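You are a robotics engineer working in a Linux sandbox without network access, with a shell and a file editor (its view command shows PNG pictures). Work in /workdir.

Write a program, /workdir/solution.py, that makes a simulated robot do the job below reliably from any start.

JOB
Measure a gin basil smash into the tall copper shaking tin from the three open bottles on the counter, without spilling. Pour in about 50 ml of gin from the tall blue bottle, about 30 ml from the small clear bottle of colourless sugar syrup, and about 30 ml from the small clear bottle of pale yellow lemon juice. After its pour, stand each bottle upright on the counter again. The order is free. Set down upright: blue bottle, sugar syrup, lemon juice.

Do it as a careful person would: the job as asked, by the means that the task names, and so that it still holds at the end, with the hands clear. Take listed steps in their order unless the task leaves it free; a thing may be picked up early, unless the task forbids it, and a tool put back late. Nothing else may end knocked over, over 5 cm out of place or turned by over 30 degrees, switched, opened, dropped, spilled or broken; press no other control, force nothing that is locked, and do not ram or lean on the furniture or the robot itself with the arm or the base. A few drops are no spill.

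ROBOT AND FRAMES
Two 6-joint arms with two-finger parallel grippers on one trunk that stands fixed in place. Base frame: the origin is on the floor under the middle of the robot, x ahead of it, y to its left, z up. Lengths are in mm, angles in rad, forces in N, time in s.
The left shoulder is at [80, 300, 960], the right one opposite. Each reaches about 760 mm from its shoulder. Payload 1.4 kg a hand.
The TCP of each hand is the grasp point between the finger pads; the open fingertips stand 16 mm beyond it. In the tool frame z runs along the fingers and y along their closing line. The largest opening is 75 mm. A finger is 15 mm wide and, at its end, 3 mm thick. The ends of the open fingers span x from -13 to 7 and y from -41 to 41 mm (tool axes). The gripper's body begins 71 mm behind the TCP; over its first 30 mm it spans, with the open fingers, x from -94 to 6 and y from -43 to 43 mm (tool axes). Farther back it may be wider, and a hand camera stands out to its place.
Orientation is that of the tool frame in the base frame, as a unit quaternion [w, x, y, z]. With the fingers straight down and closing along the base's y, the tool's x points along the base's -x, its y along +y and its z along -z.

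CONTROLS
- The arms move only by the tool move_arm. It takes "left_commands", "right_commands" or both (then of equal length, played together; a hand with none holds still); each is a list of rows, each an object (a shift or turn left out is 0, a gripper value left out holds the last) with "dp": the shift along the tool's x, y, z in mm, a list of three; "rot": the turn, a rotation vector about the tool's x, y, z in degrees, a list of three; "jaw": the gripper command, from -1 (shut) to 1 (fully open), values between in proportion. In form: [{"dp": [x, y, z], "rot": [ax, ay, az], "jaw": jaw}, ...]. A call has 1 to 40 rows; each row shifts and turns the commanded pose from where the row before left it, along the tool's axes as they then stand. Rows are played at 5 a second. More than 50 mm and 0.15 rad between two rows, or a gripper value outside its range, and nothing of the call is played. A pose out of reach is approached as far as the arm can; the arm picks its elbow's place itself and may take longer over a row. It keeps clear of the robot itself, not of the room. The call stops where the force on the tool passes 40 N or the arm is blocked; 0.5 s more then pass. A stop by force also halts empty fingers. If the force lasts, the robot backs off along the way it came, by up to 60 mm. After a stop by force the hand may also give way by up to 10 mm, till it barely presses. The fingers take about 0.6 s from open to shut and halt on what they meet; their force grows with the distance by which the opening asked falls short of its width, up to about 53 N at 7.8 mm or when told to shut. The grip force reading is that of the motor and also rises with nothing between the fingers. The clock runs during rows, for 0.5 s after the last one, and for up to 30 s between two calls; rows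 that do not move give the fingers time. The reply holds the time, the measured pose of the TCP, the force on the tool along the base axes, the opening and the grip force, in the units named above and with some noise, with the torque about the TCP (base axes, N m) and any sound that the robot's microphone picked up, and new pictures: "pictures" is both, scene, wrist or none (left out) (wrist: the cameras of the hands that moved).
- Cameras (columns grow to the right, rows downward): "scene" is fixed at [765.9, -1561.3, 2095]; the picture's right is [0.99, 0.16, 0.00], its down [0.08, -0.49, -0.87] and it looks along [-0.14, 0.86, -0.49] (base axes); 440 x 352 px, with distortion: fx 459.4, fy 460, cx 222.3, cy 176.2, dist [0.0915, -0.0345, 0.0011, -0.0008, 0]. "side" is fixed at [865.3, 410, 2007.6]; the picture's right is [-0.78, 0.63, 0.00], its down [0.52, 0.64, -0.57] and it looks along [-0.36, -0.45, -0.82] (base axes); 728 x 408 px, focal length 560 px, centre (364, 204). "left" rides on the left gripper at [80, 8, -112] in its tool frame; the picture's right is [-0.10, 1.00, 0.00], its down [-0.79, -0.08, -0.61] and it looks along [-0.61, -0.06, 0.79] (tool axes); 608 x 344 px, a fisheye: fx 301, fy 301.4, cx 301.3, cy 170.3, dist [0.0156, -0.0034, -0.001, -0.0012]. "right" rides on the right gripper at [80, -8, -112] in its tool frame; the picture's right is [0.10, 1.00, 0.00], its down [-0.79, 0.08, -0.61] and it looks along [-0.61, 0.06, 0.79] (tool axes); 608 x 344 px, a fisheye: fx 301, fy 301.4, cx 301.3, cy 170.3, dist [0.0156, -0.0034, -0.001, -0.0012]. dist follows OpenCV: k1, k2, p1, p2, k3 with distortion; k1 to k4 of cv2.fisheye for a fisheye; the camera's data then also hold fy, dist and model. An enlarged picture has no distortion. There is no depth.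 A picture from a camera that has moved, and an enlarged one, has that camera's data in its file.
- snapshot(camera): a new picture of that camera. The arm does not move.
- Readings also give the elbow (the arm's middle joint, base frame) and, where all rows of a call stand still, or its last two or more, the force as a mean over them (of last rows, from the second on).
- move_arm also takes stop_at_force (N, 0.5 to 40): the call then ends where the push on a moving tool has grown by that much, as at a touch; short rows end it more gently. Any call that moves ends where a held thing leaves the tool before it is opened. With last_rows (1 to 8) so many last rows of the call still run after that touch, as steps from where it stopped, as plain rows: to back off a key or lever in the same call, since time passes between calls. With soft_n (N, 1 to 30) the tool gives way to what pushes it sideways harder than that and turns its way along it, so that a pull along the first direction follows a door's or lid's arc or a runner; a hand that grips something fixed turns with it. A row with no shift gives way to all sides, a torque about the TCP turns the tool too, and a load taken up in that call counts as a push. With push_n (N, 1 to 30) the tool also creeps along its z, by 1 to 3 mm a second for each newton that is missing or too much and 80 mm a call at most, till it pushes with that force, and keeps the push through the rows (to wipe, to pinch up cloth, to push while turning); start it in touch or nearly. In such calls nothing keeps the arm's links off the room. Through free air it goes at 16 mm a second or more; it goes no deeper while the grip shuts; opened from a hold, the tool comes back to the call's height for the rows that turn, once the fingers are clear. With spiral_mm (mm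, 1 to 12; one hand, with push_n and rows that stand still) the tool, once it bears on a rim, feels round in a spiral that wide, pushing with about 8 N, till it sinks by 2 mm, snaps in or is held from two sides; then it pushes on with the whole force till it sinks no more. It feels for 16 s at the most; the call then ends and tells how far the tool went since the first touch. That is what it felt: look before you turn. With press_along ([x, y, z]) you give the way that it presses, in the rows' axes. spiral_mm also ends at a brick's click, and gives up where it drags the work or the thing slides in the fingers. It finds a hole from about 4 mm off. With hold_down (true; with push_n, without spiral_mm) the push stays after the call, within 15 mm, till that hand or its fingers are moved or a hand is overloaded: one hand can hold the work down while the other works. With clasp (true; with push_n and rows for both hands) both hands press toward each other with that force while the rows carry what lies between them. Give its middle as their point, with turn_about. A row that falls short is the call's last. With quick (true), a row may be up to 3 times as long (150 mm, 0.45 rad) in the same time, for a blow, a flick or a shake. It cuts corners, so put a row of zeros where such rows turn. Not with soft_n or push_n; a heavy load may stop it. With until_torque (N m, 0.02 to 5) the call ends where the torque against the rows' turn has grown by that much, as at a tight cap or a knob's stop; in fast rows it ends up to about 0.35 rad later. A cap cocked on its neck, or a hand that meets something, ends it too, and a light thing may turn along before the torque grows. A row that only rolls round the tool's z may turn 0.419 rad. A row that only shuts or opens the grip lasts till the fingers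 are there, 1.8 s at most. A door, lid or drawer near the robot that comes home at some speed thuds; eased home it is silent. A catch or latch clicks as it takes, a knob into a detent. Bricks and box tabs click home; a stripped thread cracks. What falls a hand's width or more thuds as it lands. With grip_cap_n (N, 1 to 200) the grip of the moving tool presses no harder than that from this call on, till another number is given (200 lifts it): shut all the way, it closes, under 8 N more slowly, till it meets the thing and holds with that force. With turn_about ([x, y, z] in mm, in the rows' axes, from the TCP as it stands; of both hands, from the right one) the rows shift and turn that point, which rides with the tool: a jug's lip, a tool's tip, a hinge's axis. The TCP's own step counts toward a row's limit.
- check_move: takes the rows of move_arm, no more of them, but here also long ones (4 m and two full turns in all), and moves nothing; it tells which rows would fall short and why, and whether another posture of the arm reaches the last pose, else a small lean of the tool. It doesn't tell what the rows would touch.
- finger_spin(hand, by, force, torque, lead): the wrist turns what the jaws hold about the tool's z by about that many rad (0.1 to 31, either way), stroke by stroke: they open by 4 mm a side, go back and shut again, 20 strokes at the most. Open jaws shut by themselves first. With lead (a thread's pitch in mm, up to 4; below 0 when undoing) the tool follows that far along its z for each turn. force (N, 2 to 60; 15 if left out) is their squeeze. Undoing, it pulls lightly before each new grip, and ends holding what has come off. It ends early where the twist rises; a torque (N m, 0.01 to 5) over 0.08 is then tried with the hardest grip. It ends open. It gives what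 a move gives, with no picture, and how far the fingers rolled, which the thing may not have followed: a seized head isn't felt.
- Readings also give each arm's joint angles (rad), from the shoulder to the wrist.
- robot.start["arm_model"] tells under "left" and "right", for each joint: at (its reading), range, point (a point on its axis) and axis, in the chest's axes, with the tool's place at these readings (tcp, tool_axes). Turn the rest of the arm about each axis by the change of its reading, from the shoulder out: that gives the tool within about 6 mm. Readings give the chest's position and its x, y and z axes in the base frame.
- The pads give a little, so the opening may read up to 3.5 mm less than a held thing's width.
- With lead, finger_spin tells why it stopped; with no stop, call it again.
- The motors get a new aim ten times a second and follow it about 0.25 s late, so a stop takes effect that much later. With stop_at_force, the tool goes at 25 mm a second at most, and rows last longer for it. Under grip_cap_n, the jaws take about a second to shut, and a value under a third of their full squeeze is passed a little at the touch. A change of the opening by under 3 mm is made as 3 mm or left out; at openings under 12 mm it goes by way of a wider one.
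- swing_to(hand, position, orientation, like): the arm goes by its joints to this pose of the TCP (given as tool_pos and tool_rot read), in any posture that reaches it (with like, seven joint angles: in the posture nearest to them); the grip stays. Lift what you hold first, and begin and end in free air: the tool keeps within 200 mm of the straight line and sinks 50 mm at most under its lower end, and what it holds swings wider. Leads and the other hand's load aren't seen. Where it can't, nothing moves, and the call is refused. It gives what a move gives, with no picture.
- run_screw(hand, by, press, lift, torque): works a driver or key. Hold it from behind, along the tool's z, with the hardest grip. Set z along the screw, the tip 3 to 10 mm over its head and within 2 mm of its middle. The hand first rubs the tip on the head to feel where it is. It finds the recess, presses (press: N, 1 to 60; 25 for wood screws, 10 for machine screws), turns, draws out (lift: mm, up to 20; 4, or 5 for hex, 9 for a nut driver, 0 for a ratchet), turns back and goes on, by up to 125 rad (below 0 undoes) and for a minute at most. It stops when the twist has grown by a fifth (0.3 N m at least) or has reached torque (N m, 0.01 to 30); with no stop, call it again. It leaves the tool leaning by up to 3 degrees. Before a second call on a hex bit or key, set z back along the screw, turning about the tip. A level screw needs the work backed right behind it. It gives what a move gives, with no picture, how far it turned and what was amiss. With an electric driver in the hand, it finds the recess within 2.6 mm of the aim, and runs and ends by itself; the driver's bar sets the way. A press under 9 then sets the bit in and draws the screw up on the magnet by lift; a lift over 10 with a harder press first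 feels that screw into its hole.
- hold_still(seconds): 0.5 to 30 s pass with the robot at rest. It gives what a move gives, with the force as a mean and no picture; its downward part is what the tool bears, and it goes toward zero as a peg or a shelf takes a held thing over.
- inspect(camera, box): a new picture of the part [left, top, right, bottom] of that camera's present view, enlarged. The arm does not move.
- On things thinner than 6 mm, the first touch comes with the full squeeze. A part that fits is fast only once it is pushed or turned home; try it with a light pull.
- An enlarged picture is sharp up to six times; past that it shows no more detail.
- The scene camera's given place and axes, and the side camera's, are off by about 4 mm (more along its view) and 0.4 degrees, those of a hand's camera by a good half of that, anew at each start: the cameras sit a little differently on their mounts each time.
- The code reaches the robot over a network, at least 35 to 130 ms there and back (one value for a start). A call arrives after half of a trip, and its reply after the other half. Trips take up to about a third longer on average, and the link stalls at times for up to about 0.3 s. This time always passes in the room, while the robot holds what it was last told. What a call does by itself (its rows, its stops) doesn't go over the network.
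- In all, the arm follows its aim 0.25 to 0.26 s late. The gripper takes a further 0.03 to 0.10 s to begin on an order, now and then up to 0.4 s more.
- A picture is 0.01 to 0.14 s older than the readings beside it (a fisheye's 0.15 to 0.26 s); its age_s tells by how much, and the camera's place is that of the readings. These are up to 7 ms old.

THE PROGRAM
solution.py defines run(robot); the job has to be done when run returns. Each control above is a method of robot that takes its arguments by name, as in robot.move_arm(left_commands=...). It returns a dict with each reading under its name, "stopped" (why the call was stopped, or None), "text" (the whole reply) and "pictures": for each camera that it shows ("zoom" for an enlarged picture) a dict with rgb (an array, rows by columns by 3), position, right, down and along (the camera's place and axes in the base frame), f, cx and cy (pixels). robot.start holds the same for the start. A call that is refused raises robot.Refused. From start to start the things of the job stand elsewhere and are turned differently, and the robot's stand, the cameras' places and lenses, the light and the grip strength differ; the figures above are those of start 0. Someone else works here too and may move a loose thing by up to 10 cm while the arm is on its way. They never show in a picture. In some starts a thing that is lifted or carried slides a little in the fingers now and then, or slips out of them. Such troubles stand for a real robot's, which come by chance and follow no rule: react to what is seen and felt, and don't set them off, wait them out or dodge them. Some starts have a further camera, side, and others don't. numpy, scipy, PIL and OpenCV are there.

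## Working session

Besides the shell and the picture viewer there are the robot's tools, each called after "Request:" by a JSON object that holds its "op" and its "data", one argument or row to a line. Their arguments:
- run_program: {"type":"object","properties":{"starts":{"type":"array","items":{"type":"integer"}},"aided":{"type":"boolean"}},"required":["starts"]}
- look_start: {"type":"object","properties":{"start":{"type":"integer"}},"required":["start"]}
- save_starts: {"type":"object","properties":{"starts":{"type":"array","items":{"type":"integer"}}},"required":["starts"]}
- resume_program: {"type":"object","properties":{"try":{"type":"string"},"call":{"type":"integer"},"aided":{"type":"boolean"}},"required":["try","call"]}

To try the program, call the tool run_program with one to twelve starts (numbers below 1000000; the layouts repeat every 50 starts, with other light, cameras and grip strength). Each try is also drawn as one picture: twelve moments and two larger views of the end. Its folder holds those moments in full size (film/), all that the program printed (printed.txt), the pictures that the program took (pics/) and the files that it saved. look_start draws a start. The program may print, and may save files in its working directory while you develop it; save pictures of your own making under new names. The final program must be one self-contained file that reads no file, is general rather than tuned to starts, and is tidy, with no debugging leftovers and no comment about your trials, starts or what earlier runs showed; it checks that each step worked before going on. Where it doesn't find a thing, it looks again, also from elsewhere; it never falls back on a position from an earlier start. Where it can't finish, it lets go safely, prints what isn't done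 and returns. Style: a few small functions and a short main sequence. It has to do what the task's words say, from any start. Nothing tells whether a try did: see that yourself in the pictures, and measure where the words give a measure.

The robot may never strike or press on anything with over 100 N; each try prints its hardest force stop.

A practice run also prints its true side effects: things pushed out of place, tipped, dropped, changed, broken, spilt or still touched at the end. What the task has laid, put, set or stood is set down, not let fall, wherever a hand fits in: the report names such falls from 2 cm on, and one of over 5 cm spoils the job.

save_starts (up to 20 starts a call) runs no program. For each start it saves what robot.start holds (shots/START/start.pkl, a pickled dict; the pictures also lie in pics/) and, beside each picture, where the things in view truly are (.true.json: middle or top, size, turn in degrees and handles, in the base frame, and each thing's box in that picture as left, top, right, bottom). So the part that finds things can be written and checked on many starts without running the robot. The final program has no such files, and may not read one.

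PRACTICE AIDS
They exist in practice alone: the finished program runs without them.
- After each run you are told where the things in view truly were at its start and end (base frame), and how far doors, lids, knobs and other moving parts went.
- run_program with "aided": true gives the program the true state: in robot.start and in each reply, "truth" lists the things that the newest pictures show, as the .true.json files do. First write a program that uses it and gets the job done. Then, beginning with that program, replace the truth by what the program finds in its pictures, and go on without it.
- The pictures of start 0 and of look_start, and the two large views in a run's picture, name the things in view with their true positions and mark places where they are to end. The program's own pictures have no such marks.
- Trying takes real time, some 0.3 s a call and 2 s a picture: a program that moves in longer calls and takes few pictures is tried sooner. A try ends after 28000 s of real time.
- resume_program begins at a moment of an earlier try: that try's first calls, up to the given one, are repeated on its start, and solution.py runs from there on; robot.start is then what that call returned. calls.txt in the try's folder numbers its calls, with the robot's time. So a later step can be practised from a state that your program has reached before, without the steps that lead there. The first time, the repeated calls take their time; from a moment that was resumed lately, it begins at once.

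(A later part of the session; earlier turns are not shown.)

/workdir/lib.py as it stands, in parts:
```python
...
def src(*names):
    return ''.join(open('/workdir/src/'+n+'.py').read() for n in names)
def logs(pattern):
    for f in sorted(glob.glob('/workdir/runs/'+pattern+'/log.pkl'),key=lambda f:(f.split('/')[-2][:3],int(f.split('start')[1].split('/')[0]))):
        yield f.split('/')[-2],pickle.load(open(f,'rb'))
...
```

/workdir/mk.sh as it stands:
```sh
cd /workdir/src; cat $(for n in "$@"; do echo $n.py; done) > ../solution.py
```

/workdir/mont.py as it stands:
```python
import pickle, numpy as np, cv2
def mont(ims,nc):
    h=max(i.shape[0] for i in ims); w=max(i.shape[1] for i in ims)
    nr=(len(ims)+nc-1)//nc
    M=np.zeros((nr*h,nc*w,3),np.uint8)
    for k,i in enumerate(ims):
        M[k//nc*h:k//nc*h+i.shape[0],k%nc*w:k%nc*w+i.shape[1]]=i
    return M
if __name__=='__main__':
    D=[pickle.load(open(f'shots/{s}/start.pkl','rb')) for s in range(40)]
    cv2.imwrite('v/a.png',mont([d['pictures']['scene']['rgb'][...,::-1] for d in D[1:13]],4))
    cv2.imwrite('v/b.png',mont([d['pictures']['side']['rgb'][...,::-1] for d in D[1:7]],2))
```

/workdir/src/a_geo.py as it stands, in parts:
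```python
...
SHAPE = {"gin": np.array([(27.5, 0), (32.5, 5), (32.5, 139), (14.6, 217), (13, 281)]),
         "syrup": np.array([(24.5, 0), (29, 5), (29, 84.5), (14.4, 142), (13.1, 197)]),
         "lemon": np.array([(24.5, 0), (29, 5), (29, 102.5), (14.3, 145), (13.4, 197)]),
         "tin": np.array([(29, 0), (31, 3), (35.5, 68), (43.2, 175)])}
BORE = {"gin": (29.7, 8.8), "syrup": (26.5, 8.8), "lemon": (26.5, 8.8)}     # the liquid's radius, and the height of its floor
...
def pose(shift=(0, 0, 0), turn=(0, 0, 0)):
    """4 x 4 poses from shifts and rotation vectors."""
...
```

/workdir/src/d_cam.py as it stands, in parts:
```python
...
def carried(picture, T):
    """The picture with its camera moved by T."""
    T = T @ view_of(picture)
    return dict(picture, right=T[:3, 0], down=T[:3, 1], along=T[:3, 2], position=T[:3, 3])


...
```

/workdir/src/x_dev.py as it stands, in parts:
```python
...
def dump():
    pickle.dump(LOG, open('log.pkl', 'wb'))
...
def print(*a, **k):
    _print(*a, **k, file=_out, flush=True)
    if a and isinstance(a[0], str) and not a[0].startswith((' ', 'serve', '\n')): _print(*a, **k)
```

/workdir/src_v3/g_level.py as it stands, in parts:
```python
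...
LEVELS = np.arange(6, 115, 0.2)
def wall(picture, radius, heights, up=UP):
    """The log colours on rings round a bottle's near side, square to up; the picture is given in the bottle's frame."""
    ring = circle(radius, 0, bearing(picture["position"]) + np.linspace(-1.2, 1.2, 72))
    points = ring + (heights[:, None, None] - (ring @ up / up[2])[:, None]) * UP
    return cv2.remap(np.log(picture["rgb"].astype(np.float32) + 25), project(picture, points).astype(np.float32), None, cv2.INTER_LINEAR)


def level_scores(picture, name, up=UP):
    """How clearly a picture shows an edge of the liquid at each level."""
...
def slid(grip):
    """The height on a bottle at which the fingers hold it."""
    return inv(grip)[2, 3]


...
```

View /workdir/v/a.png

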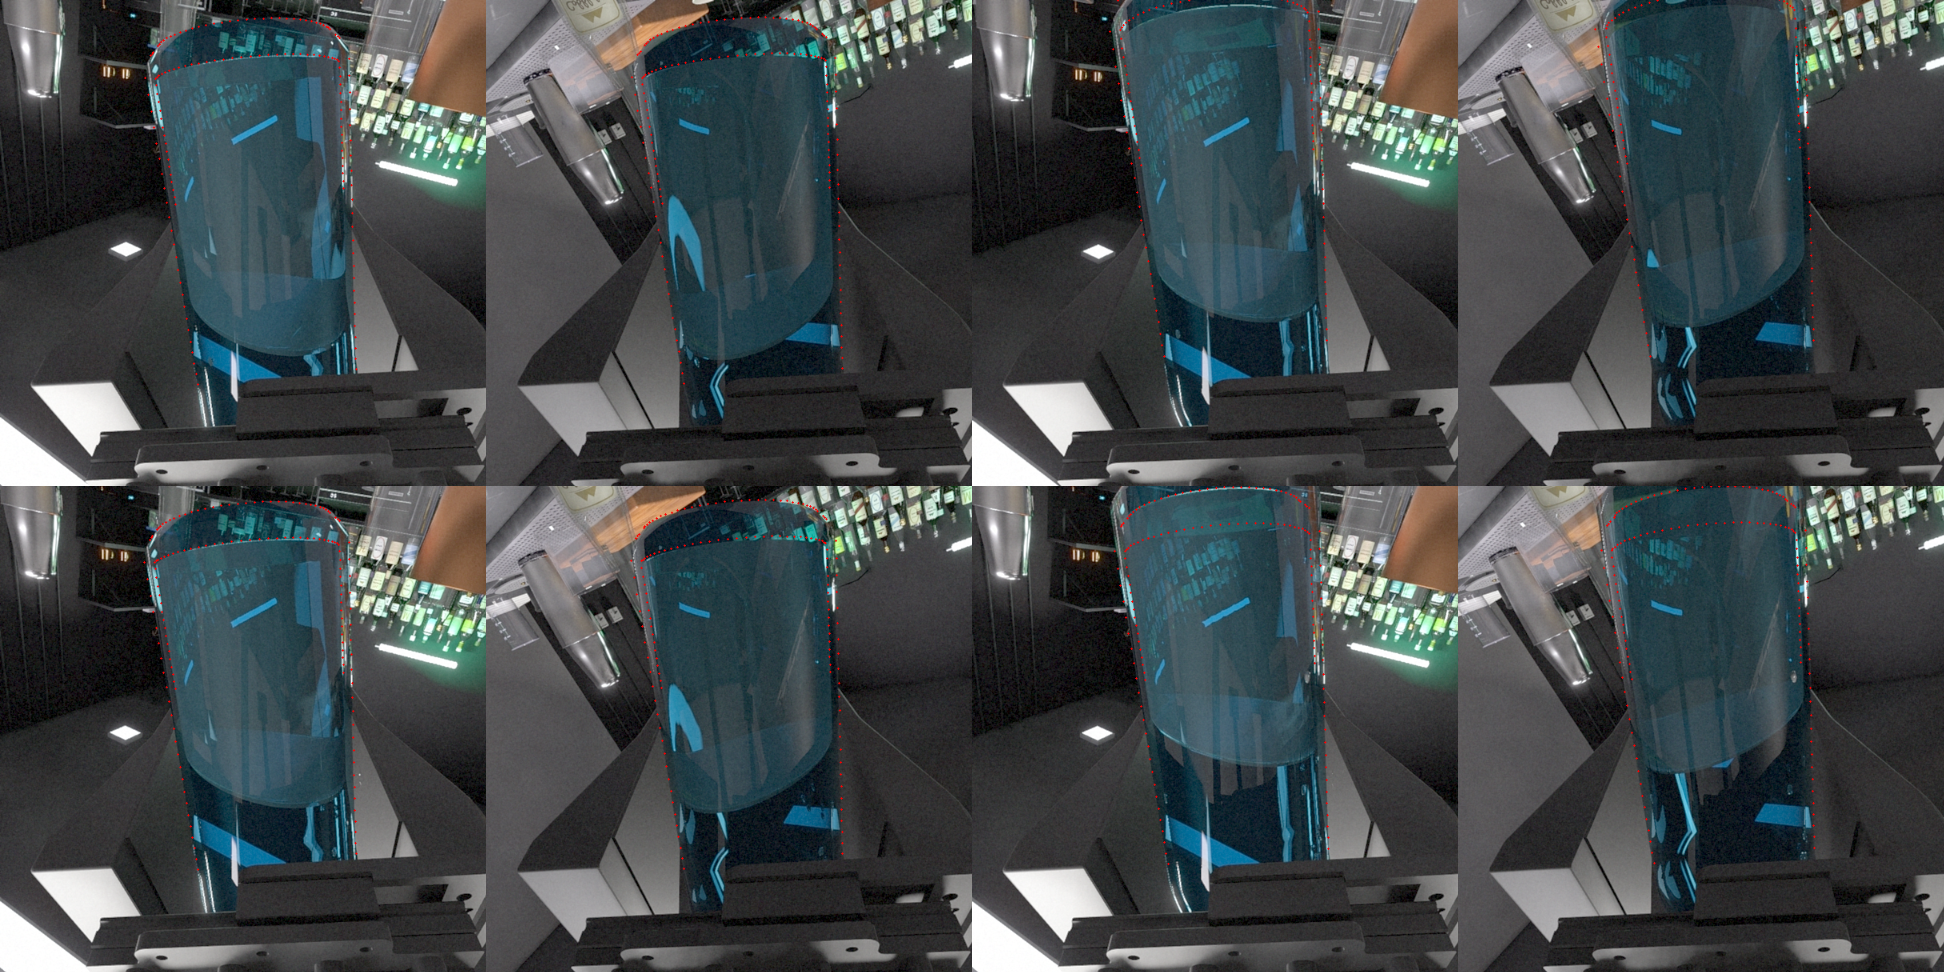

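```bash
cd /workdir; sed -i 's/None, cv2.INTER_LINEAR)$/None, cv2.INTER_LINEAR,\n                     borderMode=cv2.BORDER_REPLICATE)/' src/g_level.py; cat > t39.py <<'EOF'
from lib import *
exec(src('a_geo','b_plan','d_cam','e_fit','g_level'))
def feats(picture,name):
    blue = wall(picture, SHAPE[name][0, 0], np.array([-2, -1.2, 1.2, 2])) @ [-1, 0, 1]
    return np.median(blue[2:] - blue[:2]), level_scores(picture, name)[np.abs(LEVELS - BORE[name][1]) < 1.3].max()
rows=[]
for pat in sys.argv[1:]:
  for n,L in logs(pat):
    for k,e in enumerate(e for e in L if e['tag']=='level'):
        name=e['name']; o=[]
        for d in (0,8.8,5):
            G=e['grip']@pose([0,0,d]); o.append([feats(carried(p,inv(G)),name) for p in e['pictures']])
        rows.append((n,k,name,slid(e['grip']),e['level'],np.array(o)))
pickle.dump(rows,open('t39.pkl','wb'))
EOF
python3 t39.py '040*' '043*' '045*' '047*' '050*'; python3 - <<'EOF'
import pickle,numpy as np
np.set_printoptions(precision=2,suppress=True,linewidth=200)
R=pickle.load(open('/workdir/t39.pkl','rb'))
def ok(name,f): return any(fl>(1.5 if name=='gin' and b<0.12 else .55) for b,fl in f)
for name in ('gin','syrup','lemon'):
    r=[x for x in R if x[2]==name]
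    print(name,len(r),'true pass',sum(ok(name,x[5][0]) for x in r),'false pass 8.8:',sum(ok(name,x[5][1]) for x in r),'5:',sum(ok(name,x[5][2]) for x in r))
    print(' weakest as fitted')
    for x in sorted(r,key=lambda x:x[5][0][:,1].max())[:16]: print('   ',x[0],x[1],'%.0f %.1f'%x[3:5],x[5][0].ravel())
    print(' false floors pct',np.percentile([x[5][1][:,1].max() for x in r],[50,90,99,100]),np.percentile([x[5][2][:,1].max() for x in r],[50,90,99,100]))
EOF
```

```text
gin 309 true pass 306 false pass 8.8: 20 5: 72
 weakest as fitted
    043_start23 1 69 89.4 [-0.04  0.07  0.    0.19]
    050_start0 2 76 91.0 [0.01 0.54 0.01 0.39]
    050_start0 7 66 66.8 [-0.03  0.7   0.12  0.15]
    040_start15 3 55 63.8 [0.4  0.9  0.34 0.59]
    045_start29 1 52 97.4 [0.39 0.97 0.37 0.64]
    040_start15 2 55 68.2 [0.39 0.92 0.34 0.99]
    045_start29 4 53 80.8 [0.41 0.99 0.37 0.67]
    045_start29 3 52 85.2 [0.4  1.01 0.42 0.92]
    045_start29 2 52 91.8 [0.4  1.05 0.4  0.58]
    045_start29 5 52 80.6 [0.41 1.07 0.43 0.42]
    040_start15 5 55 60.8 [0.35 1.08 0.33 1.03]
    040_start15 1 55 73.8 [0.4  0.86 0.33 1.1 ]
    040_start15 4 55 61.2 [0.37 1.1  0.33 0.99]
    045_start29 6 52 77.8 [0.39 1.2  0.38 0.55]
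    040_start15 6 55 58.8 [0.31 0.84 0.33 1.2 ]
    045_start29 0 52 97.4 [0.4  1.21 0.38 0.89]
 false floors pct [0.21 0.5  2.52 2.82] [0.73 2.81 4.4  4.48]
syrup 221 true pass 220 false pass 8.8: 14 5: 187
 weakest as fitted
    043_start21 9 70 47.0 [-0.    0.22 -0.    0.04]
    040_start19 13 55 60.0 [0.07 0.36 0.04 0.62]
    040_start19 16 62 46.4 [0.05 0.53 0.04 0.79]
    047_start24 10 60 38.0 [-0.03  0.86 -0.05  0.78]
    047_start24 11 61 38.0 [-0.04  1.11 -0.07  0.96]
    050_start24 17 57 36.0 [-0.05  1.01 -0.03  1.21]
    040_start19 14 54 51.0 [0.07 0.31 0.01 1.25]
    045_start32 7 52 56.0 [-0.01  1.38  0.01  1.31]
    045_start32 10 52 43.8 [0.   1.21 0.04 1.4 ]
    047_start52 7 59 43.6 [-0.03  1.42  0.01  0.92]
    040_start19 15 55 48.0 [0.04 0.64 0.01 1.46]
    050_start24 15 55 49.2 [-0.04  1.47  0.01  0.53]
    045_start32 9 52 45.2 [-0.01  0.87  0.03  1.53]
    050_start24 16 55 35.8 [-0.05  1.55  0.02  0.78]
    047_start52 6 59 51.6 [-0.02  1.58  0.03  0.88]
    047_start39 9 57 58.4 [-0.01  1.64  0.01  1.56]
 false floors pct [0.19 0.41 2.06 2.25] [1.18 2.22 3.3  3.31]
lemon 234 true pass 233 false pass 8.8: 44 5: 5
 weakest as fitted
    040_start19 5 112 47.4 [-0.    0.04  0.    0.07]
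    043_start25 11 57 35.8 [ 0.02  4.77 -0.08  4.78]
    043_start25 10 57 36.4 [ 0.02  4.68 -0.06  5.04]
    045_start36 23 64 37.4 [0.01 5.11 0.02 4.71]
    045_start28 19 59 37.6 [-0.02  4.69  0.03  5.2 ]
    045_start28 20 59 36.6 [-0.02  4.77  0.03  5.28]
    043_start25 8 57 43.2 [ 0.01  4.49 -0.06  5.3 ]
    043_start25 9 57 38.0 [ 0.01  4.23 -0.05  5.32]
    043_start21 15 57 56.6 [0.01 4.69 0.06 5.33]
    047_start54 17 56 56.2 [ 0.01  4.99 -0.01  5.4 ]
    043_start25 7 57 49.0 [ 0.01  4.59 -0.04  5.41]
    040_start19 8 67 38.8 [-0.    0.59  0.03  5.41]
    047_start53 20 59 45.0 [-0.    5.47  0.    4.97]
    047_start53 19 59 46.4 [0.   5.19 0.01 5.54]
    043_start21 16 58 52.0 [0.   4.94 0.06 5.65]
    043_start21 14 57 63.0 [0.   4.91 0.07 5.67]
 false floors pct [0.32 0.66 0.92 0.98] [0.24 0.41 0.66 6.86]
```

```bash
cd /workdir; grep -H "^Trouble" runs/0[3-5]*/dev.txt | sed 's/dev.txt:Trouble://' | cut -c6-110 | sort | uniq -c | sort -k2 | head -60; echo; grep -H "^  look" runs/0[3-5]*/dev.txt | python3 -c "
import sys,re,numpy as np
for l in sys.stdin:
    g=re.findall(r'\[(.*?)\]',l); d=np.array(g[0].split(),float); e=np.array(g[1].split(),float)
    if np.hypot(*d)>17 and 'start24' not in l: print(l[5:110].strip())
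"
```

```text
      1 038_start5/ the arm fell short
      1 039_start10/ stopped in row 12 (left hand): the held thing left the tool; the commanded pose is now the m
      1 039_start10/ stopped in row 12 (right hand): the held thing left the tool; the commanded pose is now the 
      1 039_start10/ stopped in row 25 (left hand): the arm was blocked; the commanded pose is now the measured o
      8 040_start21/ the arm fell short
      1 040_start23/ stopped in row 17 (right hand): the held thing left the tool; the commanded pose is now the 
      7 040_start23/ the gin was not found
      1 040_start24/ stopped in row 19 (right hand): the arm was blocked; the commanded pose is now the measured 
      3 040_start24/ stopped in row 20 (right hand): the arm was blocked; the commanded pose is now the measured 
      1 040_start24/ stopped in row 25 (right hand): the force on the tool passed its limit at 40 N (the readings
      8 043_start24/ stopped in row 4 (right hand): the arm was blocked; the commanded pose is now the measured o
      2 045_start24/ stopped (right hand): the force on the tool passed its limit at 40 N (the readings are from 
      7 047_start24/ stopped (right hand): the force on the tool passed its limit at 40 N (the readings are from 
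      1 047_start24/ stopped in row 11 (right hand): the arm was blocked; the commanded pose is now the measured 
      1 050_start0/ the arm fell short

038_start5/dev.txt:  look gin right [ -5.8 -16. ] err [ 6.  11.3] [ 1.2  0.  -0.1 -2.7 -1.3 -2.5]
039_start1/dev.txt:  look syrup right [-19.    0.1] err [13.6  2.4] [-0.4 -0.2  0.  -1.7 -0.8  0.4]
039_start10/dev.txt:  look gin right [23.2  3.6] err [-0.4 -2.6] [-0.9  0.2 -0.3 -2.  -1.2 -0.3]
039_start10/dev.txt:  look gin left [27.1 -2.2] err [26.8 -4.9] [ 0.4 -0.4 -0.5 -3.1  2.1  3.5]
039_start10/dev.txt:  look gin left [18.1 -7.9] err [ 25.2 -15. ] [ 0.2  0.  -0.5 -3.3  2.1  3.3]
039_start10/dev.txt:  look gin right [ 9. 19.] err [25.8 12. ] [-1.3  0.4 -1.1 -1.  -1.4 -0.2]
039_start10/dev.txt:  look gin right [ -9.6 -14.3] err [16.2 -2.3] [-1.3  0.5 -1.1 -1.  -1.4 -0.2]
040_start10/dev.txt:  look gin left [18.5 -2.8] err [27.8 -7.8] [ 0.  -0.5 -0.2 -3.5  1.9  2.7]
040_start10/dev.txt:  look gin right [-17.7   2. ] err [ 8.3 -4.2] [-1.   0.2 -0.5 -1.7 -1.2 -0.3]
040_start19/dev.txt:  look gin right [23.2  7.2] err [23.3 12.1] [ 0.1 -0.8 -0.2 -0.5 -1.6 -0.3]
045_start31/dev.txt:  look gin right [20.8 10.5] err [23.4  5.8] [-0.4 -1.6  0.5 -1.8 -0.9 -4.1]
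045_start36/dev.txt:  look gin left [ 12.  -12.5] err [ 14.2 -12.2] [-0.  -1.   0.8 -0.5 -0.1  3.9]
```

```bash
cd /workdir; ls; cat dev.sh; wc -l src/*.py solution.py
```

```text
__pycache__
cal.pkl
dev.py
dev.sh
ev.pkl
fake.py
grid.py
lay.py
lib.py
mk.sh
mont.py
pics
reg.pkl
runs
shots
show.py
sol_dev.py
solution.py
src
src_v1
src_v2
src_v3
start0
t1.py
t10.py
t11.py
t12.py
t13.pkl
t13.py
t14.py
t15.pkl
t15.py
t16.py
t17.pkl
t17.py
t18.py
t19.py
t19.txt
t2.py
t20.py
t21.py
t22.py
t23.pkl
t23.py
t24.py
t25.py
t26.pkl
t26.py
t27.py
t28.py
t29.py
t3.py
t30.py
t31.py
t32.py
t33.py
t34.py
t35.py
t36.pkl
t36.py
t37.py
t38.py
t39.pkl
t39.py
t4.py
t5.py
t6.py
t7.py
t8.py
t9.py
t_plan.py
tab.py
tips.py
tt.py
v
cd /workdir; sh mk.sh a_geo b_plan d_cam e_fit f_belief f_find g_hand g_level h_steps x_dev
   145 src/a_geo.py
   181 src/b_plan.py
    38 src/d_cam.py
   104 src/e_fit.py
    54 src/f_belief.py
   106 src/f_find.py
   120 src/g_hand.py
    76 src/g_level.py
   261 src/h_steps.py
    33 src/x_cal.py
    18 src/x_collect.py
    28 src/x_dev.py
    23 src/x_dev0.py
    24 src/x_main.py
    74 src/x_pour.py
    49 src/x_probe.py
    15 src/x_t.py
  1112 solution.py
  2461 total
```

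```bash
cd /workdir/src; cat a_geo.py b_plan.py
```

```text
import contextlib
import itertools

import cv2
import numpy as np
from numpy.linalg import inv, norm
from scipy.linalg import block_diag
from scipy.sparse.csgraph import shortest_path
from scipy.spatial.transform import Rotation

UP = np.array([0.0, 0.0, 1.0])
COUNTER = 940.0                      # height of the counter top
CLUTTER = 150.0                      # height of the glassware at the back of the counter
SHOULDER = {"left": np.array([60.0, 300.0, 960.0]), "right": np.array([60.0, -300.0, 960.0])}

# Outlines as (radius, height), in mm.
SHAPE = {"gin": np.array([(27.5, 0), (32.5, 5), (32.5, 139), (14.6, 217), (13, 281)]),
         "syrup": np.array([(24.5, 0), (29, 5), (29, 84.5), (14.4, 142), (13.1, 197)]),
         "lemon": np.array([(24.5, 0), (29, 5), (29, 102.5), (14.3, 145), (13.4, 197)]),
         "tin": np.array([(29, 0), (31, 3), (35.5, 68), (43.2, 175)])}
BORE = {"gin": (29.7, 8.8), "syrup": (26.5, 8.8), "lemon": (26.5, 8.8)}     # the liquid's radius, and the height of its floor
MASS = {"gin": 0.6, "syrup": 0.33, "lemon": 0.33}
DOSE = {"gin": 50.0, "syrup": 30.0, "lemon": 30.0}

# The arm: link lengths, the wrist's centre in the tool frame, joint limits and give (rad per N m).
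UPPER, FORE, FORE_BEND, WRIST_LINK = 264.0, 252.2, 0.240, 74.0
WRIST = np.array([-44.0, 0.0, -166.4])
LOW = np.radians([-140, -50, 27, -74, 8, -112])
HIGH = np.radians([140, 112, 170, 84, 172, 112])
GIVE = 1 / np.array([80.0, 80.0, 70.0, 10.0, 10.0, 10.0])


class Trouble(Exception):
    """A step did not work."""


# ---------------------------------------------------------------- poses and kinematics

def unit(v):
    return v / norm(v, axis=-1, keepdims=True)


def dot(a, b):
    return np.sum(a * b, axis=-1)


def vec(*parts):
    return np.stack(np.broadcast_arrays(*parts), axis=-1).astype(float)


def heading(angle):
    return vec(np.cos(angle), np.sin(angle), 0)


def bearing(v):
    return np.arctan2(v[..., 1], v[..., 0])


def combinations(*values):
    return [a.ravel() for a in np.meshgrid(*values)]


def pose(shift=(0, 0, 0), turn=(0, 0, 0)):
    """4 x 4 poses from shifts and rotation vectors."""
    shift, turn = np.broadcast_arrays(np.asarray(shift, float), np.asarray(turn, float))
    T = np.zeros(shift.shape[:-1] + (4, 4))
    T[..., :3, :3] = Rotation.from_rotvec(turn.reshape(-1, 3).copy()).as_matrix().reshape(shift.shape + (3,))
    T[..., :3, 3], T[..., 3, 3] = shift, 1
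    return T


def turn_of(T):
    return Rotation.from_matrix(T[..., :3, :3].reshape(-1, 3, 3)).as_rotvec().reshape(T.shape[:-2] + (3,))


def carry(T, points):
    """Points (n x 3) of the frames T in the frame that T is given in."""
    return points @ np.swapaxes(T[..., :3, :3], -1, -2) + T[..., None, :3, 3]


def strides(poses):
    """The length of each step between poses, as a share of the longest row that the arm takes."""
    steps = inv(poses[:-1]) @ poses[1:]
    return np.maximum(norm(steps[:, :3, 3], axis=1) / 50, norm(turn_of(steps), axis=1) / 0.15)


def between(A, B, n):
    """n evenly spaced poses after A, up to B."""
    s = np.linspace(0, 1, n + 1)[1:, None]
    T = A[..., None, :, :] @ pose(turn=s * turn_of(inv(A) @ B)[..., None, :])
    T[..., :3, 3] = (1 - s) * A[..., None, :3, 3] + s * B[..., None, :3, 3]
    return T


def joints_for(side, T):
    """Joint angles, elbow up, for tool poses; the arm is stretched toward those out of reach."""
    w = carry(T, WRIST[None])[..., 0, :] - SHOULDER[side]
    out, z = heading(bearing(w)), T[..., :3, 2]
    left = np.cross(UP, out)
    link = unit(z - left * dot(z, left)[..., None])
    axis = np.cross(left, link)
    p = w - WRIST_LINK * link - 20 * out
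    far, rise = np.clip(norm(p, axis=-1), 50, UPPER + FORE - 2.6), np.arctan2(p[..., 2], dot(p, out))
    upper = rise + np.arccos((UPPER ** 2 + far ** 2 - FORE ** 2) / (2 * UPPER * far))
    fore = rise - np.arccos((FORE ** 2 + far ** 2 - UPPER ** 2) / (2 * FORE * far)) - FORE_BEND
    return vec(bearing(w), np.pi / 2 - upper, upper - fore, fore - np.arctan2(link[..., 2], dot(link, out)),
               np.arccos(dot(z, left)), np.arctan2(-dot(T[..., :3, 1], axis), dot(T[..., :3, 0], axis)))


def arm_at(side, q):
    """The tool's pose, and a point and the axis of each joint, at joint angles q."""
    out = heading(q[..., 0])
    left = np.cross(UP, out)
    def sloping(a):
        return np.cos(a)[..., None] * out - np.sin(a)[..., None] * UP
    slope = q[..., 1] + q[..., 2] - np.pi / 2
    top = SHOULDER[side] + 20 * out
    elbow = top + UPPER * sloping(q[..., 1] - np.pi / 2)
    end, link = elbow + FORE * sloping(slope - FORE_BEND), sloping(slope + q[..., 3])
    wrist, axis = end + WRIST_LINK * link, np.cross(left, link)
    z = np.sin(q[..., 4, None]) * link + np.cos(q[..., 4, None]) * left
    T = pose(wrist)
    T[..., :3, :3] = np.stack([axis, np.cross(z, axis), z], axis=-1)
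    T = T @ pose(turn=vec(0, 0, q[..., 5])) @ pose(-WRIST)
    points = np.stack([top - 20 * out, top, elbow, end, wrist, wrist], axis=-2)
    return T, points, np.stack([UP + 0 * out, left, left, left, axis, z], axis=-2)


def tool_at(side, q):
    return arm_at(side, q)[0]


def sag(side, q):
    """How far each joint gives under one kilogram between the fingers."""
    T, points, axes = arm_at(side, q)
    lever = (T[..., None, :3, 3] - points) / 1000
    return GIVE * dot(axes, np.cross(lever, -9.81 * UP))


def paced(side, stops, most=100):
    """Rows of joint angles that pass through the stops at an even, moderate speed."""
    fine = np.concatenate([np.linspace(a, b, 10) for a, b in zip(stops, stops[1:])])
    way = np.r_[0, np.cumsum(strides(tool_at(side, fine)))]
    marks = np.linspace(0, way[-1], min(int(2.2 * way[-1]) + 2, most) + 1)[1:]
    return np.column_stack([np.interp(marks, way, joint) for joint in fine.T])


# ---------------------------------------------------------------- planning

def grip_pose(height, pitch, depth=3):
    """A bottle's frame (origin at its foot, z up its axis, x away from the hand) in the tool frame."""
    return pose(turn=[0, -np.radians(90 + pitch), 0]) @ pose([-depth, 0, -height])


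# The best grips come first; the later ones reach farther.
GRIPS = {"gin": [grip_pose(57, 23), grip_pose(68, 17)],
         "syrup": [grip_pose(56, 23), grip_pose(68, 17), grip_pose(82, 10, -8)],
         "lemon": [grip_pose(56, 23), grip_pose(68, 17), grip_pose(102, 0, -8)],
         "tin": [grip_pose(68, 17, -8)]}
LOOKING = grip_pose(78, 23)          # like a grip, but farther from the counter
MARGIN = 8.0                         # the least room that a plan has to leave
SWERVES = np.radians(np.arange(-55, 56, 5))      # by how much a hand's way may differ from its arm's direction
SPOTS = vec(*combinations([450, 530], np.arange(-320, 301, 77)), COUNTER)        # where bottles may be stood


def standing(place, yaw, grip):
    """The tool's pose that holds a bottle upright at place."""
    return pose(place, vec(0, 0, yaw)) @ inv(grip)


def tilted(name, grip, lip, yaw, toward, tilt):
    """The tool's pose that tilts a bottle toward a bearing, with the middle of its mouth at lip."""
    return pose(lip, np.cross(UP, heading(toward)) * np.asarray(tilt)[..., None]) @ standing(-SHAPE[name][-1, 1] * UP, yaw, grip)


def gauging(upright):
    """Two poses that lean a held bottle toward the camera and to either side, to show its level."""
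    return [upright @ pose(turn=[0, -0.22, 0]) @ pose(WRIST, angle * UP) @ pose(-WRIST) for angle in (-0.3, 0.3)]


def lookouts(side, shift=0.0):
    """Two poses from which a hand's camera sees the counter; the hand rests at the last."""
    sign = np.sign(SHOULDER[side][1])
    return [standing(vec(x, sign * y, COUNTER + z), sign * yaw, grip_pose(68, pitch))
            for x, y, z, yaw, pitch in [(237, 206 + shift, 175, -0.5, 45), (285, 362 + shift, 100, -0.6, 38)]]


def balls_round(name=None, grip=None):
    """Spheres (x, y, z, radius) in the tool frame round the hand and its camera, and round the bottle that it holds."""
    half = 37.5 if name is None else SHAPE[name][2, 0]
    finger = [(-3, 0, 8, 8), (-10, 0, -15, 15), (-20, 3, -42, 21), (-10, 9, -72, 21), (-45, 9, -72, 21), (-79, 6, -73, 18)]
    body = [(-44, 0, -88, 30), (-44, 0, -125, 33), (-44, 0, -166, 38), (30, 0, -112, 12), (55, 0, -112, 14), (80, 0, -112, 17)]
    balls = np.array([(x, s * (y + half), z, r) for x, y, z, r in finger for s in (-1, 1)] + body)
    if name is None:
        return balls
    heights = np.linspace(half - 8, SHAPE[name][-1, 1] - 8, 7)
    return np.r_[balls, np.c_[carry(grip, vec(0, 0, heights)), np.interp(heights, *SHAPE[name].T[::-1]) + 2]]


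def within_limits(q):
    return np.all((q > LOW) & (q < HIGH), axis=-1)


def clearance(side, q, balls, places, back=np.inf):
    """Least distance of arm, hand and load from the counter, the things at places and any glassware beyond x = back."""
    T, links, _ = arm_at(side, q)
    arm = np.array([(0, 0, 0, 1, 0, 0), (0, 0, 0.25, 0.75, 0, 0), (0, 0, 0.5, 0.5, 0, 0), (0, 0, 0.75, 0.25, 0, 0)]) @ links
    x, y, z = np.moveaxis(np.concatenate([carry(T, balls[:, :3]), arm], axis=-2) - COUNTER * UP, -1, 0)
    free = np.minimum(z, np.hypot(np.maximum(back - x, 0), np.maximum(z - CLUTTER, 0))) + 20
    for name, place in places.items():
        shape, away = SHAPE[name], np.hypot(x - place[0], y - place[1])
        columns = [shape[-1]] if name == "tin" else [shape[2] + [0, 15], [shape[2:4, 0].mean(), shape[3, 1] - 10], shape[4]]
        for radius, top in columns:
            free = np.minimum(free, np.hypot(np.maximum(away - radius, 0), np.maximum(z - top, 0)))
    return np.where(within_limits(q), (free - np.r_[balls[:, 3], 48, 40, 40, 40]).min(axis=-1), -100.0)


def without(places, name):
    return {k: v for k, v in places.items() if k != name}


def reach_room(side, name, places, grip, yaw, above=0.0):
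    """The room that the open hand has on its way to a thing's place, from each of these directions."""
    line = places[name] - heading(yaw)[:, None] * np.array([[0], [0], [25], [55], [85], [125]]) + above * UP * np.eye(6, 1)
    return clearance(side, joints_for(side, standing(line, yaw[:, None], grip)), balls_round(), without(places, name)).min(axis=-1)


def plan_reach(side, name, places, grip, twist=0.0, above=0.0):
    """The room on the best way to a thing's place, and the direction of that way."""
    yaw = bearing(places[name] - SHOULDER[side]) + SWERVES
    room = reach_room(side, name, places, grip, yaw, above)
    best = np.argmax(np.minimum(room, 25) - 12 * (SWERVES - twist) ** 2)
    return room[best], yaw[best]


def plan_pour(side, name, places, grip):
    """The room that the best way of pouring into the tin has, that way as (lip, yaw, toward), and the upright pose before it."""
    tin = places["tin"]
    swerve, way, rise, aside = combinations(np.radians(np.arange(-45, 46, 9)), np.radians([-105, -90, -78, 78, 90, 105]),
                                            [45, 55, 65, 75, 82, 90], [0, 6, 12, 18])
    cost = 0.2 * rise + 0.03 * aside ** 2 + 20 * np.abs(np.cos(way)) + 3 * swerve ** 2
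    yaw = bearing(tin - SHOULDER[side]) + swerve
    lip = tin + (175 + rise[:, None]) * UP - 16 * heading(yaw + way) - aside[:, None] * heading(yaw)
    arc = np.array([tilted(name, grip, lip, yaw, yaw + way, np.radians(tilt)) for tilt in (70, 84, 96)])
    q = joints_for(side, arc)
    cost += 0.04 * np.maximum(45 - np.degrees(q[..., 2]).min(axis=0), 0) ** 2       # a straight arm is weak and misreads forces
    able = within_limits(q).all(axis=0) | (cost == cost.min())
    cost, lip, yaw, way, rise, arc = *(a[able] for a in (cost, lip, yaw, way, rise)), arc[:, able]
    out = bearing(arc[1, :, :3, 3] - SHOULDER[side])
    ready = standing(SHOULDER[side] + 420 * heading(out) + (110 + rise[:, None]) * UP, out + 0.35 * np.sign(yaw - out), grip)
    stops = joints_for(side, np.array([*gauging(ready), pose(-30 * UP) @ ready, *arc]))
    path = np.concatenate([stops, np.linspace(stops[2], stops[3], 8)[1:-1]])
    room = clearance(side, path, balls_round(name, grip), without(places, name), tin[0] + 50).min(axis=0)
    best = np.argmax(np.minimum(room, 16) + 3 * np.minimum(room, MARGIN + 2) - cost)
    return room[best], (lip[best], yaw[best], yaw[best] + way[best]), ready[best]


def plan_route(side, start, end, balls, places, grip):
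    """Joint angles to pass through from start to end, by way of upright poses in front of the shoulder."""
    radius, yaw, lift = combinations([270, 350, 440], np.radians(np.arange(-50, 51, 20)), [85, 215])
    spots = SHOULDER[side] * [1, 1, 0] + radius[:, None] * heading(yaw) + (COUNTER + lift[:, None]) * UP
    stops = np.concatenate([[start, end], joints_for(side, standing(spots, yaw, grip))])
    a, b = np.triu_indices(len(stops), 1)
    room = clearance(side, np.linspace(stops[a], stops[b], 9), balls, places, 600)
    cost = np.zeros((len(stops), len(stops)))
    cost[a, b] = 80 + 200 * norm(stops[a] - stops[b], axis=1) + (np.maximum(45 - room, 0) ** 2).sum(axis=0)
    previous = shortest_path(cost, directed=False, indices=1, return_predecessors=True)[1]
    route = [0]
    while route[-1] != 1:
        route.append(previous[route[-1]])
    return stops[route]


def rooms(name, places):
    """The room for reaching a bottle and for pouring it, by each hand in each grip."""
    return np.minimum([[[plan(side, name, places, grip)[0] for grip in GRIPS[name]] for side in SHOULDER] for plan in (plan_reach, plan_pour)], 25)


def prospect(name, places):
    """How well a bottle can be poured from its place, or else be brought to a better one; and by which hand and grip."""
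    reach, pour = rooms(name, places)
    rank, both = np.arange(len(GRIPS[name])), np.minimum(reach, pour)
    merit = np.where(both > MARGIN, both - 30 * rank, reach + min(pour.max() - 15, 0) - 50 - 5 * rank)
    side, k = np.unravel_index(merit.argmax(), merit.shape)
    return merit.max(), list(SHOULDER)[side], GRIPS[name][k]


def hindered(name, places):
    """Whether the tin's place alone keeps a bottle from being reached or poured."""
    return rooms(name, {k: places[k] for k in (name, "tin")}).max(axis=(1, 2)).min() < MARGIN + 2


def helpful_shifts(places, waiting):
    """Shifts of the tin after which the waiting bottles can be reached and poured."""
    distance, angle = combinations([40, 65, 90, 115, 140], np.radians(np.arange(70, 291, 20)))
    return [shift for shift in distance[:, None] * heading(angle)
            if all(rooms(name, {**places, "tin": places["tin"] + shift}).max(axis=(1, 2)).min() > MARGIN + 5 for name in waiting)]


def plan_slide(places, shifts):
    """The room for the best of these shifts of the tin, and the hand, its direction and that shift."""
    choices, tin = [(-100, -100, None, None, None)], places["tin"]
    for side, shift in itertools.product(SHOULDER, shifts):
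        path, yaw = np.linspace(tin, tin + shift, 5), bearing(tin - SHOULDER[side]) + SWERVES
        room = np.min([reach_room(side, "tin", {**places, "tin": place}, GRIPS["tin"][0], yaw) for place in path], axis=0)
        room = np.minimum(room, min(norm(path[1:] - places[name], axis=1).min() for name in DOSE) - 78)
        merit = np.minimum(room, 20) - 5 * SWERVES ** 2 - 0.05 * norm(shift)
        choices.append((merit.max(), room[merit.argmax()], side, yaw[merit.argmax()], shift))
    return max(choices, key=lambda choice: choice[0])[1:]


def choose_spot(side, name, places, grip, waiting, twist, aloof):
    """Where and from which direction to stand a held bottle, so that the waiting ones can still be poured.
    With twist, it is to be gripped again from another direction; with aloof, it has to leave room round the tin."""
    choices = []
    for spot in [places[name], *SPOTS]:
        after = {**places, name: spot}
        room, yaw = plan_reach(side, name, after, grip, -twist, above=45)
        room = min(room, *(norm(spot - place) - 85 for place in without(places, name).values()))
        merit = sum(prospect(other, after)[0] for other in waiting) if room > MARGIN else -1000
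        if twist:
            merit += 60 * min(plan_reach(side, name, after, grip, twist)[1] - yaw, 1.0)
        merit += 0.12 * aloof * norm(spot - places["tin"])
        choices.append((merit + 2 * min(room, 25) - 0.02 * norm(spot - places[name]), yaw, tuple(spot)))
    _, yaw, spot = max(choices)
    return np.array(spot), yaw
```

```bash
cd /workdir/src; cat h_steps.py x_dev.py
```

```text
# ---------------------------------------------------------------- picking and placing

def look_at(hand, name, doubt, edges=outline):
    """Find a standing bottle exactly, whose place is known to about doubt."""
    place = hand.belief.places()[name]
    picture = hand.look(box_round(inv(hand.measured()) @ pose(place), 35 + doubt, -25, SHAPE[name][-1, 1] + 10 if edges is outline else 140))
    hand.belief.set_places({name: place}, doubt)
    seen = hand.belief.sight(picture, [name], 0.28, edges)
    keep('stand' if edges is outline else 'near', picture, name=name, place=place, found=hand.belief.places()[name], dq=hand.belief[hand.side])  # dev
    print('  look', name, hand.side, hand.belief[name] - place[:2], 'err', hand.belief[name] - true_places().get(name, place)[:2], np.degrees(hand.belief[hand.side]))  # dev
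    if not seen:
        raise Trouble(f"the {name} is not standing where it was")
    return hand.belief.places()[name]


def grasp(hand, name, yaw, grip):
    hand.travel(standing(hand.belief.places()[name] - 125 * heading(yaw), yaw, LOOKING))
    hand.go(standing(look_at(hand, name, 12) - 45 * heading(yaw), yaw, grip if slid(grip) < 70 else GRIPS[name][1]), 5)
    hand.settle()
    hand.go(standing(look_at(hand, name, 6, close_outline), yaw, grip), 5, hand.trim)
    hand.settle()
    hand.held, hand.grip = name, grip
    hand.set_jaw(-1)
    print('  gap', hand.reply[hand.side + '_finger_gap'])  # dev
    if not hand.holds():
        raise Trouble("the fingers closed on nothing")


def lift(hand):
    """Raise the gripped bottle off the counter; tells whether it came along."""
    hand.load = MASS[hand.held]
    hand.swing(pose(60 * UP - 20 * heading(bearing(hand.goal()[:3, 2]))) @ hand.goal())
    grip, seen = fit_held([look_at_held(hand, 0.5)], hand.held, hand.grip, fresh=True)
    print('\n  lifted', hand.held, seen, inv(grip)[:3, 3], hand.gap(), (hand.measured() - hand.goal())[:3, 3], TRUE.get(hand.held, {}).get('foot_top_z'))  # dev
    return hand.holds() and slid(grip) < slid(hand.grip) + 15


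def let_down(hand):
    """Lower what may hang in the fingers till the counter takes it, and let go."""
    hand.load = 0.0
    hand.resume()
    while 12 < hand.gap() < 70 and hand.goal()[2, 3] > max(COUNTER + 70, hand.measured()[2, 3] - 15):
        hand.swing(pose(-15 * UP) @ hand.goal())
        print('   down', hand.goal()[2, 3] - COUNTER, hand.measured()[2, 3] - COUNTER, hand.gap())  # dev
    hand.resume()
    let_go(hand)


def let_go(hand):
    """Open the fingers and draw back from what they held."""
    hand.set_jaw(1)
    hand.held, hand.grip = None, None
    back = -heading(bearing(hand.goal()[:3, 2]))
    hand.go(pose(60 * back) @ hand.goal(), 5)
    hand.go(pose(65 * back + 15 * UP) @ hand.goal(), 4)


def stand_down(hand, waiting, twist=0.0):
    name = hand.held
    spot, yaw = choose_spot(hand.side, name, hand.belief.places(), hand.grip, waiting, twist, hand.belief.home is not None)
    print(' put', name, spot[:2] - hand.belief[name], 'yaw %.2f' % yaw)  # dev
    hand.belief.set_places({name: spot}, 5)
    hand.travel(standing(spot, yaw, hand.grip), lower=True)
    let_go(hand)
    look_at(hand, name, 8)


def rest(hand):
    if norm((hand.goal() - lookouts(hand.side)[-1])[:3, 3]) > 70:
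        hand.travel(lookouts(hand.side)[-1])


def working(hands, side):
    """That hand, once the other is out of its way."""
    rest(hands["left" if side == "right" else "right"])
    return hands[side]


def slide_tin(hands, belief, shifts):
    """Move the tin along the counter by the best of these shifts, without lifting it."""
    room, side, yaw, shift = plan_slide(belief.places(), shifts)
    print('slide', room, side, yaw, shift)  # dev
    if room < MARGIN:
        raise Trouble("no hand can move the tin")
    hand = working(hands, side)
    grasp(hand, "tin", yaw, GRIPS["tin"][0])
    belief.set_places({"tin": belief.places()["tin"] + shift}, 10)
    hand.go(pose(shift) @ hand.goal(), 20, hand.trim)
    hand.settle()
    let_go(hand)


# ---------------------------------------------------------------- pouring

SLUGGISH = 60.0                      # with so many ml above the lip, half of them come out in one tip
HEAD_START = {"gin": -1.6, "syrup": 2.3, "lemon": 1.8}       # degrees added to the first tilt, for the give of the wrist


def retained(name, tilts):
    """How many ml stay in a bottle at these tilts."""
    shape, (bore, floor) = SHAPE[name], BORE[name]
    heights = np.arange(floor, shape[-1, 1])
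    r = np.interp(heights, *shape.T[::-1]) - shape[2, 0] + bore
    c = np.clip((r[-1] - (shape[-1, 1] - heights) / np.tan(tilts)[:, None]) / r, -1, 1)
    return (r ** 2 * (np.arccos(c) - c * np.sqrt(1 - c ** 2))).sum(axis=1) / 1000


def tilt_for(name, volume, amount):
    """The tilt at which one tip pours about that amount from a bottle that holds volume."""
    tilts = np.radians(np.arange(105, 60, -0.5))
    excess = (amount + np.sqrt(amount ** 2 + 4 * amount * SLUGGISH)) / 2
    return np.interp(volume - excess, retained(name, tilts), tilts)


class Dose:
    """The measuring of one liquid, in short tips; each tip teaches how far the next has to go."""

    def __init__(self, name):
        self.name, self.grips, self.twist = name, 0, 0.0
        self.full, self.volume, self.doubted = None, None, np.inf
        self.side, self.tilt, self.offsets = None, None, dict.fromkeys(SHOULDER, np.radians(HEAD_START[name]))

    def missing(self):
        return DOSE[self.name] - (0 if self.full is None else self.full - self.volume)

    def done(self):
        return self.missing() < 0.06 * DOSE[self.name]

    def due(self):
        return not self.done() and self.grips < 10

    def portion(self):
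        return 0.5 * self.missing() + 1

    def next_tilt(self, side, fresh):
        """The tilt for the next portion; a little less in a fresh grip."""
        self.side, self.tilt = side, tilt_for(self.name, self.volume, self.portion()) + self.offsets[side] - 0.01 * fresh
        return self.tilt

    def accept(self, volume):
        """Take in a reading; a surprising one only counts once a new grip has given it again."""
        if self.full is None:
            likely = volume > DOSE[self.name] + 30
        else:
            likely = -5 < self.volume - volume < (5 if self.tilt is None else self.portion() + 13)
        if not likely and abs(volume - self.doubted) > 5:
            print('  DOUBT', self.name, self.volume, volume)  # dev
            self.doubted = volume
            return False
        if self.tilt is not None:
            print('  TIP', self.name, 'vol %.1f over %.2f offset %.2f got %.1f' % (self.volume, np.degrees(self.tilt - tilt_for(self.name, self.volume, 0)), np.degrees(self.offsets[self.side]), self.volume - volume))  # dev
            change = self.tilt - tilt_for(self.name, self.volume, max(self.volume - volume, 0.3)) - self.offsets[self.side]
            self.offsets[self.side] = np.clip(self.offsets[self.side] + min(change, 0.7 * change), -0.1, 0.12)
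        self.full, self.volume, self.tilt, self.doubted = self.full or volume, volume, None, np.inf
        return True


def tip(hand, way, ready, tilt):
    """Tip the bottle over the tin for a moment, and bring it upright again."""
    back = np.array([1, 0.75, 0.54, 0.36, 0.22, 0.11, 0.04, 0, 0, 0, 0, 0, 0, 0.15, 0.45, 0.8])
    arc = pose(vec(0, 0, 8 * back)) @ tilted(hand.held, hand.grip, *way, tilt - 0.35 * back)
    q, start, below = (joints_for(hand.side, T) for T in (arc, ready, pose(-30 * UP) @ ready))
    hand.swing(ready)
    LOG.append(dict(tag='tip', name=hand.held, tilt=tilt, way=way, side=hand.side, offsets=hand.belief[hand.side], tin=hand.belief['tin'], true=dict(TRUE)))  # dev
    try:
        hand.follow(np.concatenate([np.linspace(start, q[0], 12)[1:-1], q, np.linspace(q[-1], below, 13)[1:], [(below + start) / 2, start]]))
    except Trouble:
        if (hand.measured() @ hand.grip)[2, 2] < 0.5:
            hand.swing(arc[0])
        hand.swing(ready)
        raise


def pour(hand, dose, tin_seen):
    """Tip the held bottle till the dose is out, or till it has to be gripped anew."""
    _, way, ready = plan_pour(hand.side, dose.name, hand.belief.places(), hand.grip)
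    print('  lip', way[0] - hand.belief.places()['tin'], np.degrees(way[2] - way[1]).round(), 'tin err', hand.belief['tin'] - true_places().get('tin', UP)[:2])  # dev
    highest = slid(hand.grip) + 10
    hand.travel(ready)
    for tips in range(14):
        volume = gauge(hand, ready, fresh=not tips)
        if volume == 0:
            volume = gauge(hand, ready)
        dose.twist = 0.55 if volume == 0 else 0.0
        if not (volume and dose.accept(volume)) or dose.done() or slid(hand.grip) > highest:
            return
        watch_tin(hand.robot, tin_seen)
        tip(hand, way, ready, dose.next_tilt(hand.side, fresh=not tips))


def due(doses):
    return [name for name, dose in doses.items() if dose.due()]


def serve(hands, belief, doses, tin_seen):
    """Take the bottle that is best taken next, pour from it if that can be done from there, and stand it down again."""
    prospects = {name: prospect(name, belief.places()) for name in due(doses)}
    name = max(prospects, key=lambda name: prospects[name][0] + 5 * (name == "gin"))
    (merit, side, grip), dose = prospects[name], doses[name]
    room, yaw = plan_reach(side, name, belief.places(), grip, dose.twist)
    dose.grips += 1
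    print('serve', name, side, round(merit), round(slid(grip)), 't', hands[side].reply['t'], 'yaw %.2f' % yaw)  # dev
    if room < MARGIN:
        raise Trouble(f"no hand gets at the {name}")
    hand = working(hands, side)
    grasp(hand, name, yaw, grip)
    if not lift(hand):
        return let_down(hand)
    if merit > -25:
        pour(hand, dose, tin_seen)
    stand_down(hand, due(doses), dose.twist)


def work(hands, belief, doses, tin_seen):
    """Pour what can be poured with the tin where it is, then slide the tin aside or home if need be; tells whether nothing is left to do."""
    stuck = [name for name in due(doses) if hindered(name, belief.places())]
    if stuck and belief.home is None:
        belief.home = tin_seen
    while set(due(doses)) - set(stuck):
        serve(hands, belief, doses, tin_seen)
    if due(doses):
        slide_tin(hands, belief, helpful_shifts(belief.places(), due(doses)))
    elif belief.home is not None and norm(belief.home - tin_seen) > 25:
        slide_tin(hands, belief, [belief.home - tin_seen])
    else:
        return True


def withdraw(hand):
    """Stand down what the hand holds, and go clear of everything."""
    if hand.holds() and hand.load:
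        stand_down(hand, [])
    elif hand.held or min(norm(hand.measured()[:2, 3] - hand.belief[name]) for name in SHAPE) < 80:
        let_down(hand)
    rest(hand)


def run(robot):
    note(robot.start)  # dev
    belief = Belief()
    hands = {side: Hand(robot, side, belief) for side in SHOULDER}
    doses, finished = {name: Dose(name) for name in DOSE}, False
    for attempt in range(14):
        try:
            finished = work(hands, belief, doses, survey(robot, hands, belief, shift=[0, -40, -20][attempt % 3]))
        except Trouble as trouble:
            print("Trouble:", trouble)
        finally:  # dev
            print(' cpu', time.process_time())  # dev
            dump()  # dev
        for hand in hands.values():
            with contextlib.suppress(Trouble):
                withdraw(hand)
        if finished:
            break
    for dose in doses.values():
        print(f"{dose.name}: {DOSE[dose.name] - dose.missing():.0f} of {DOSE[dose.name]:.0f} ml poured", "" if dose.done() else "- not done")
    if belief.home is not None and not finished:
        print("The tin may not be back in its place.")


import pickle, time
np.set_printoptions(precision=1, suppress=True, linewidth=200)
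NAMES={'gin':'gin bottle','syrup':'sugar syrup bottle','lemon':'lemon juice bottle','tin':'copper tin'}
TRUE = {}
LOG = []
def note(r):
    if r.get('t', 0) > 1800: raise SystemError('dev time cap')
    if r.get('stopped'): print('   note', r.get('t'), r['stopped'])
    extra = [l for l in r['text'].split('\n') if any(w in l for w in ('sound', 'thud', 'heard', 'short'))]
    if extra: print('   note', r.get('t'), extra)
    for t in r.get('truth', []):
        for k, n in NAMES.items():
            if t['name'] == n:
                TRUE[k] = t
def true_places():
    return {k: np.array(t['centre'][:2] + [940.0]) for k, t in TRUE.items()}
def keep(tag, picture, **more):
    if picture is not None:
        LOG.append(dict(tag=tag, pic=picture, true=dict(TRUE), **more))
def dump():
    pickle.dump(LOG, open('log.pkl', 'wb'))
_out = open('dev.txt', 'w')
_print = print
def print(*a, **k):
    _print(*a, **k, file=_out, flush=True)
    if a and isinstance(a[0], str) and not a[0].startswith((' ', 'serve', '\n')): _print(*a, **k)
```

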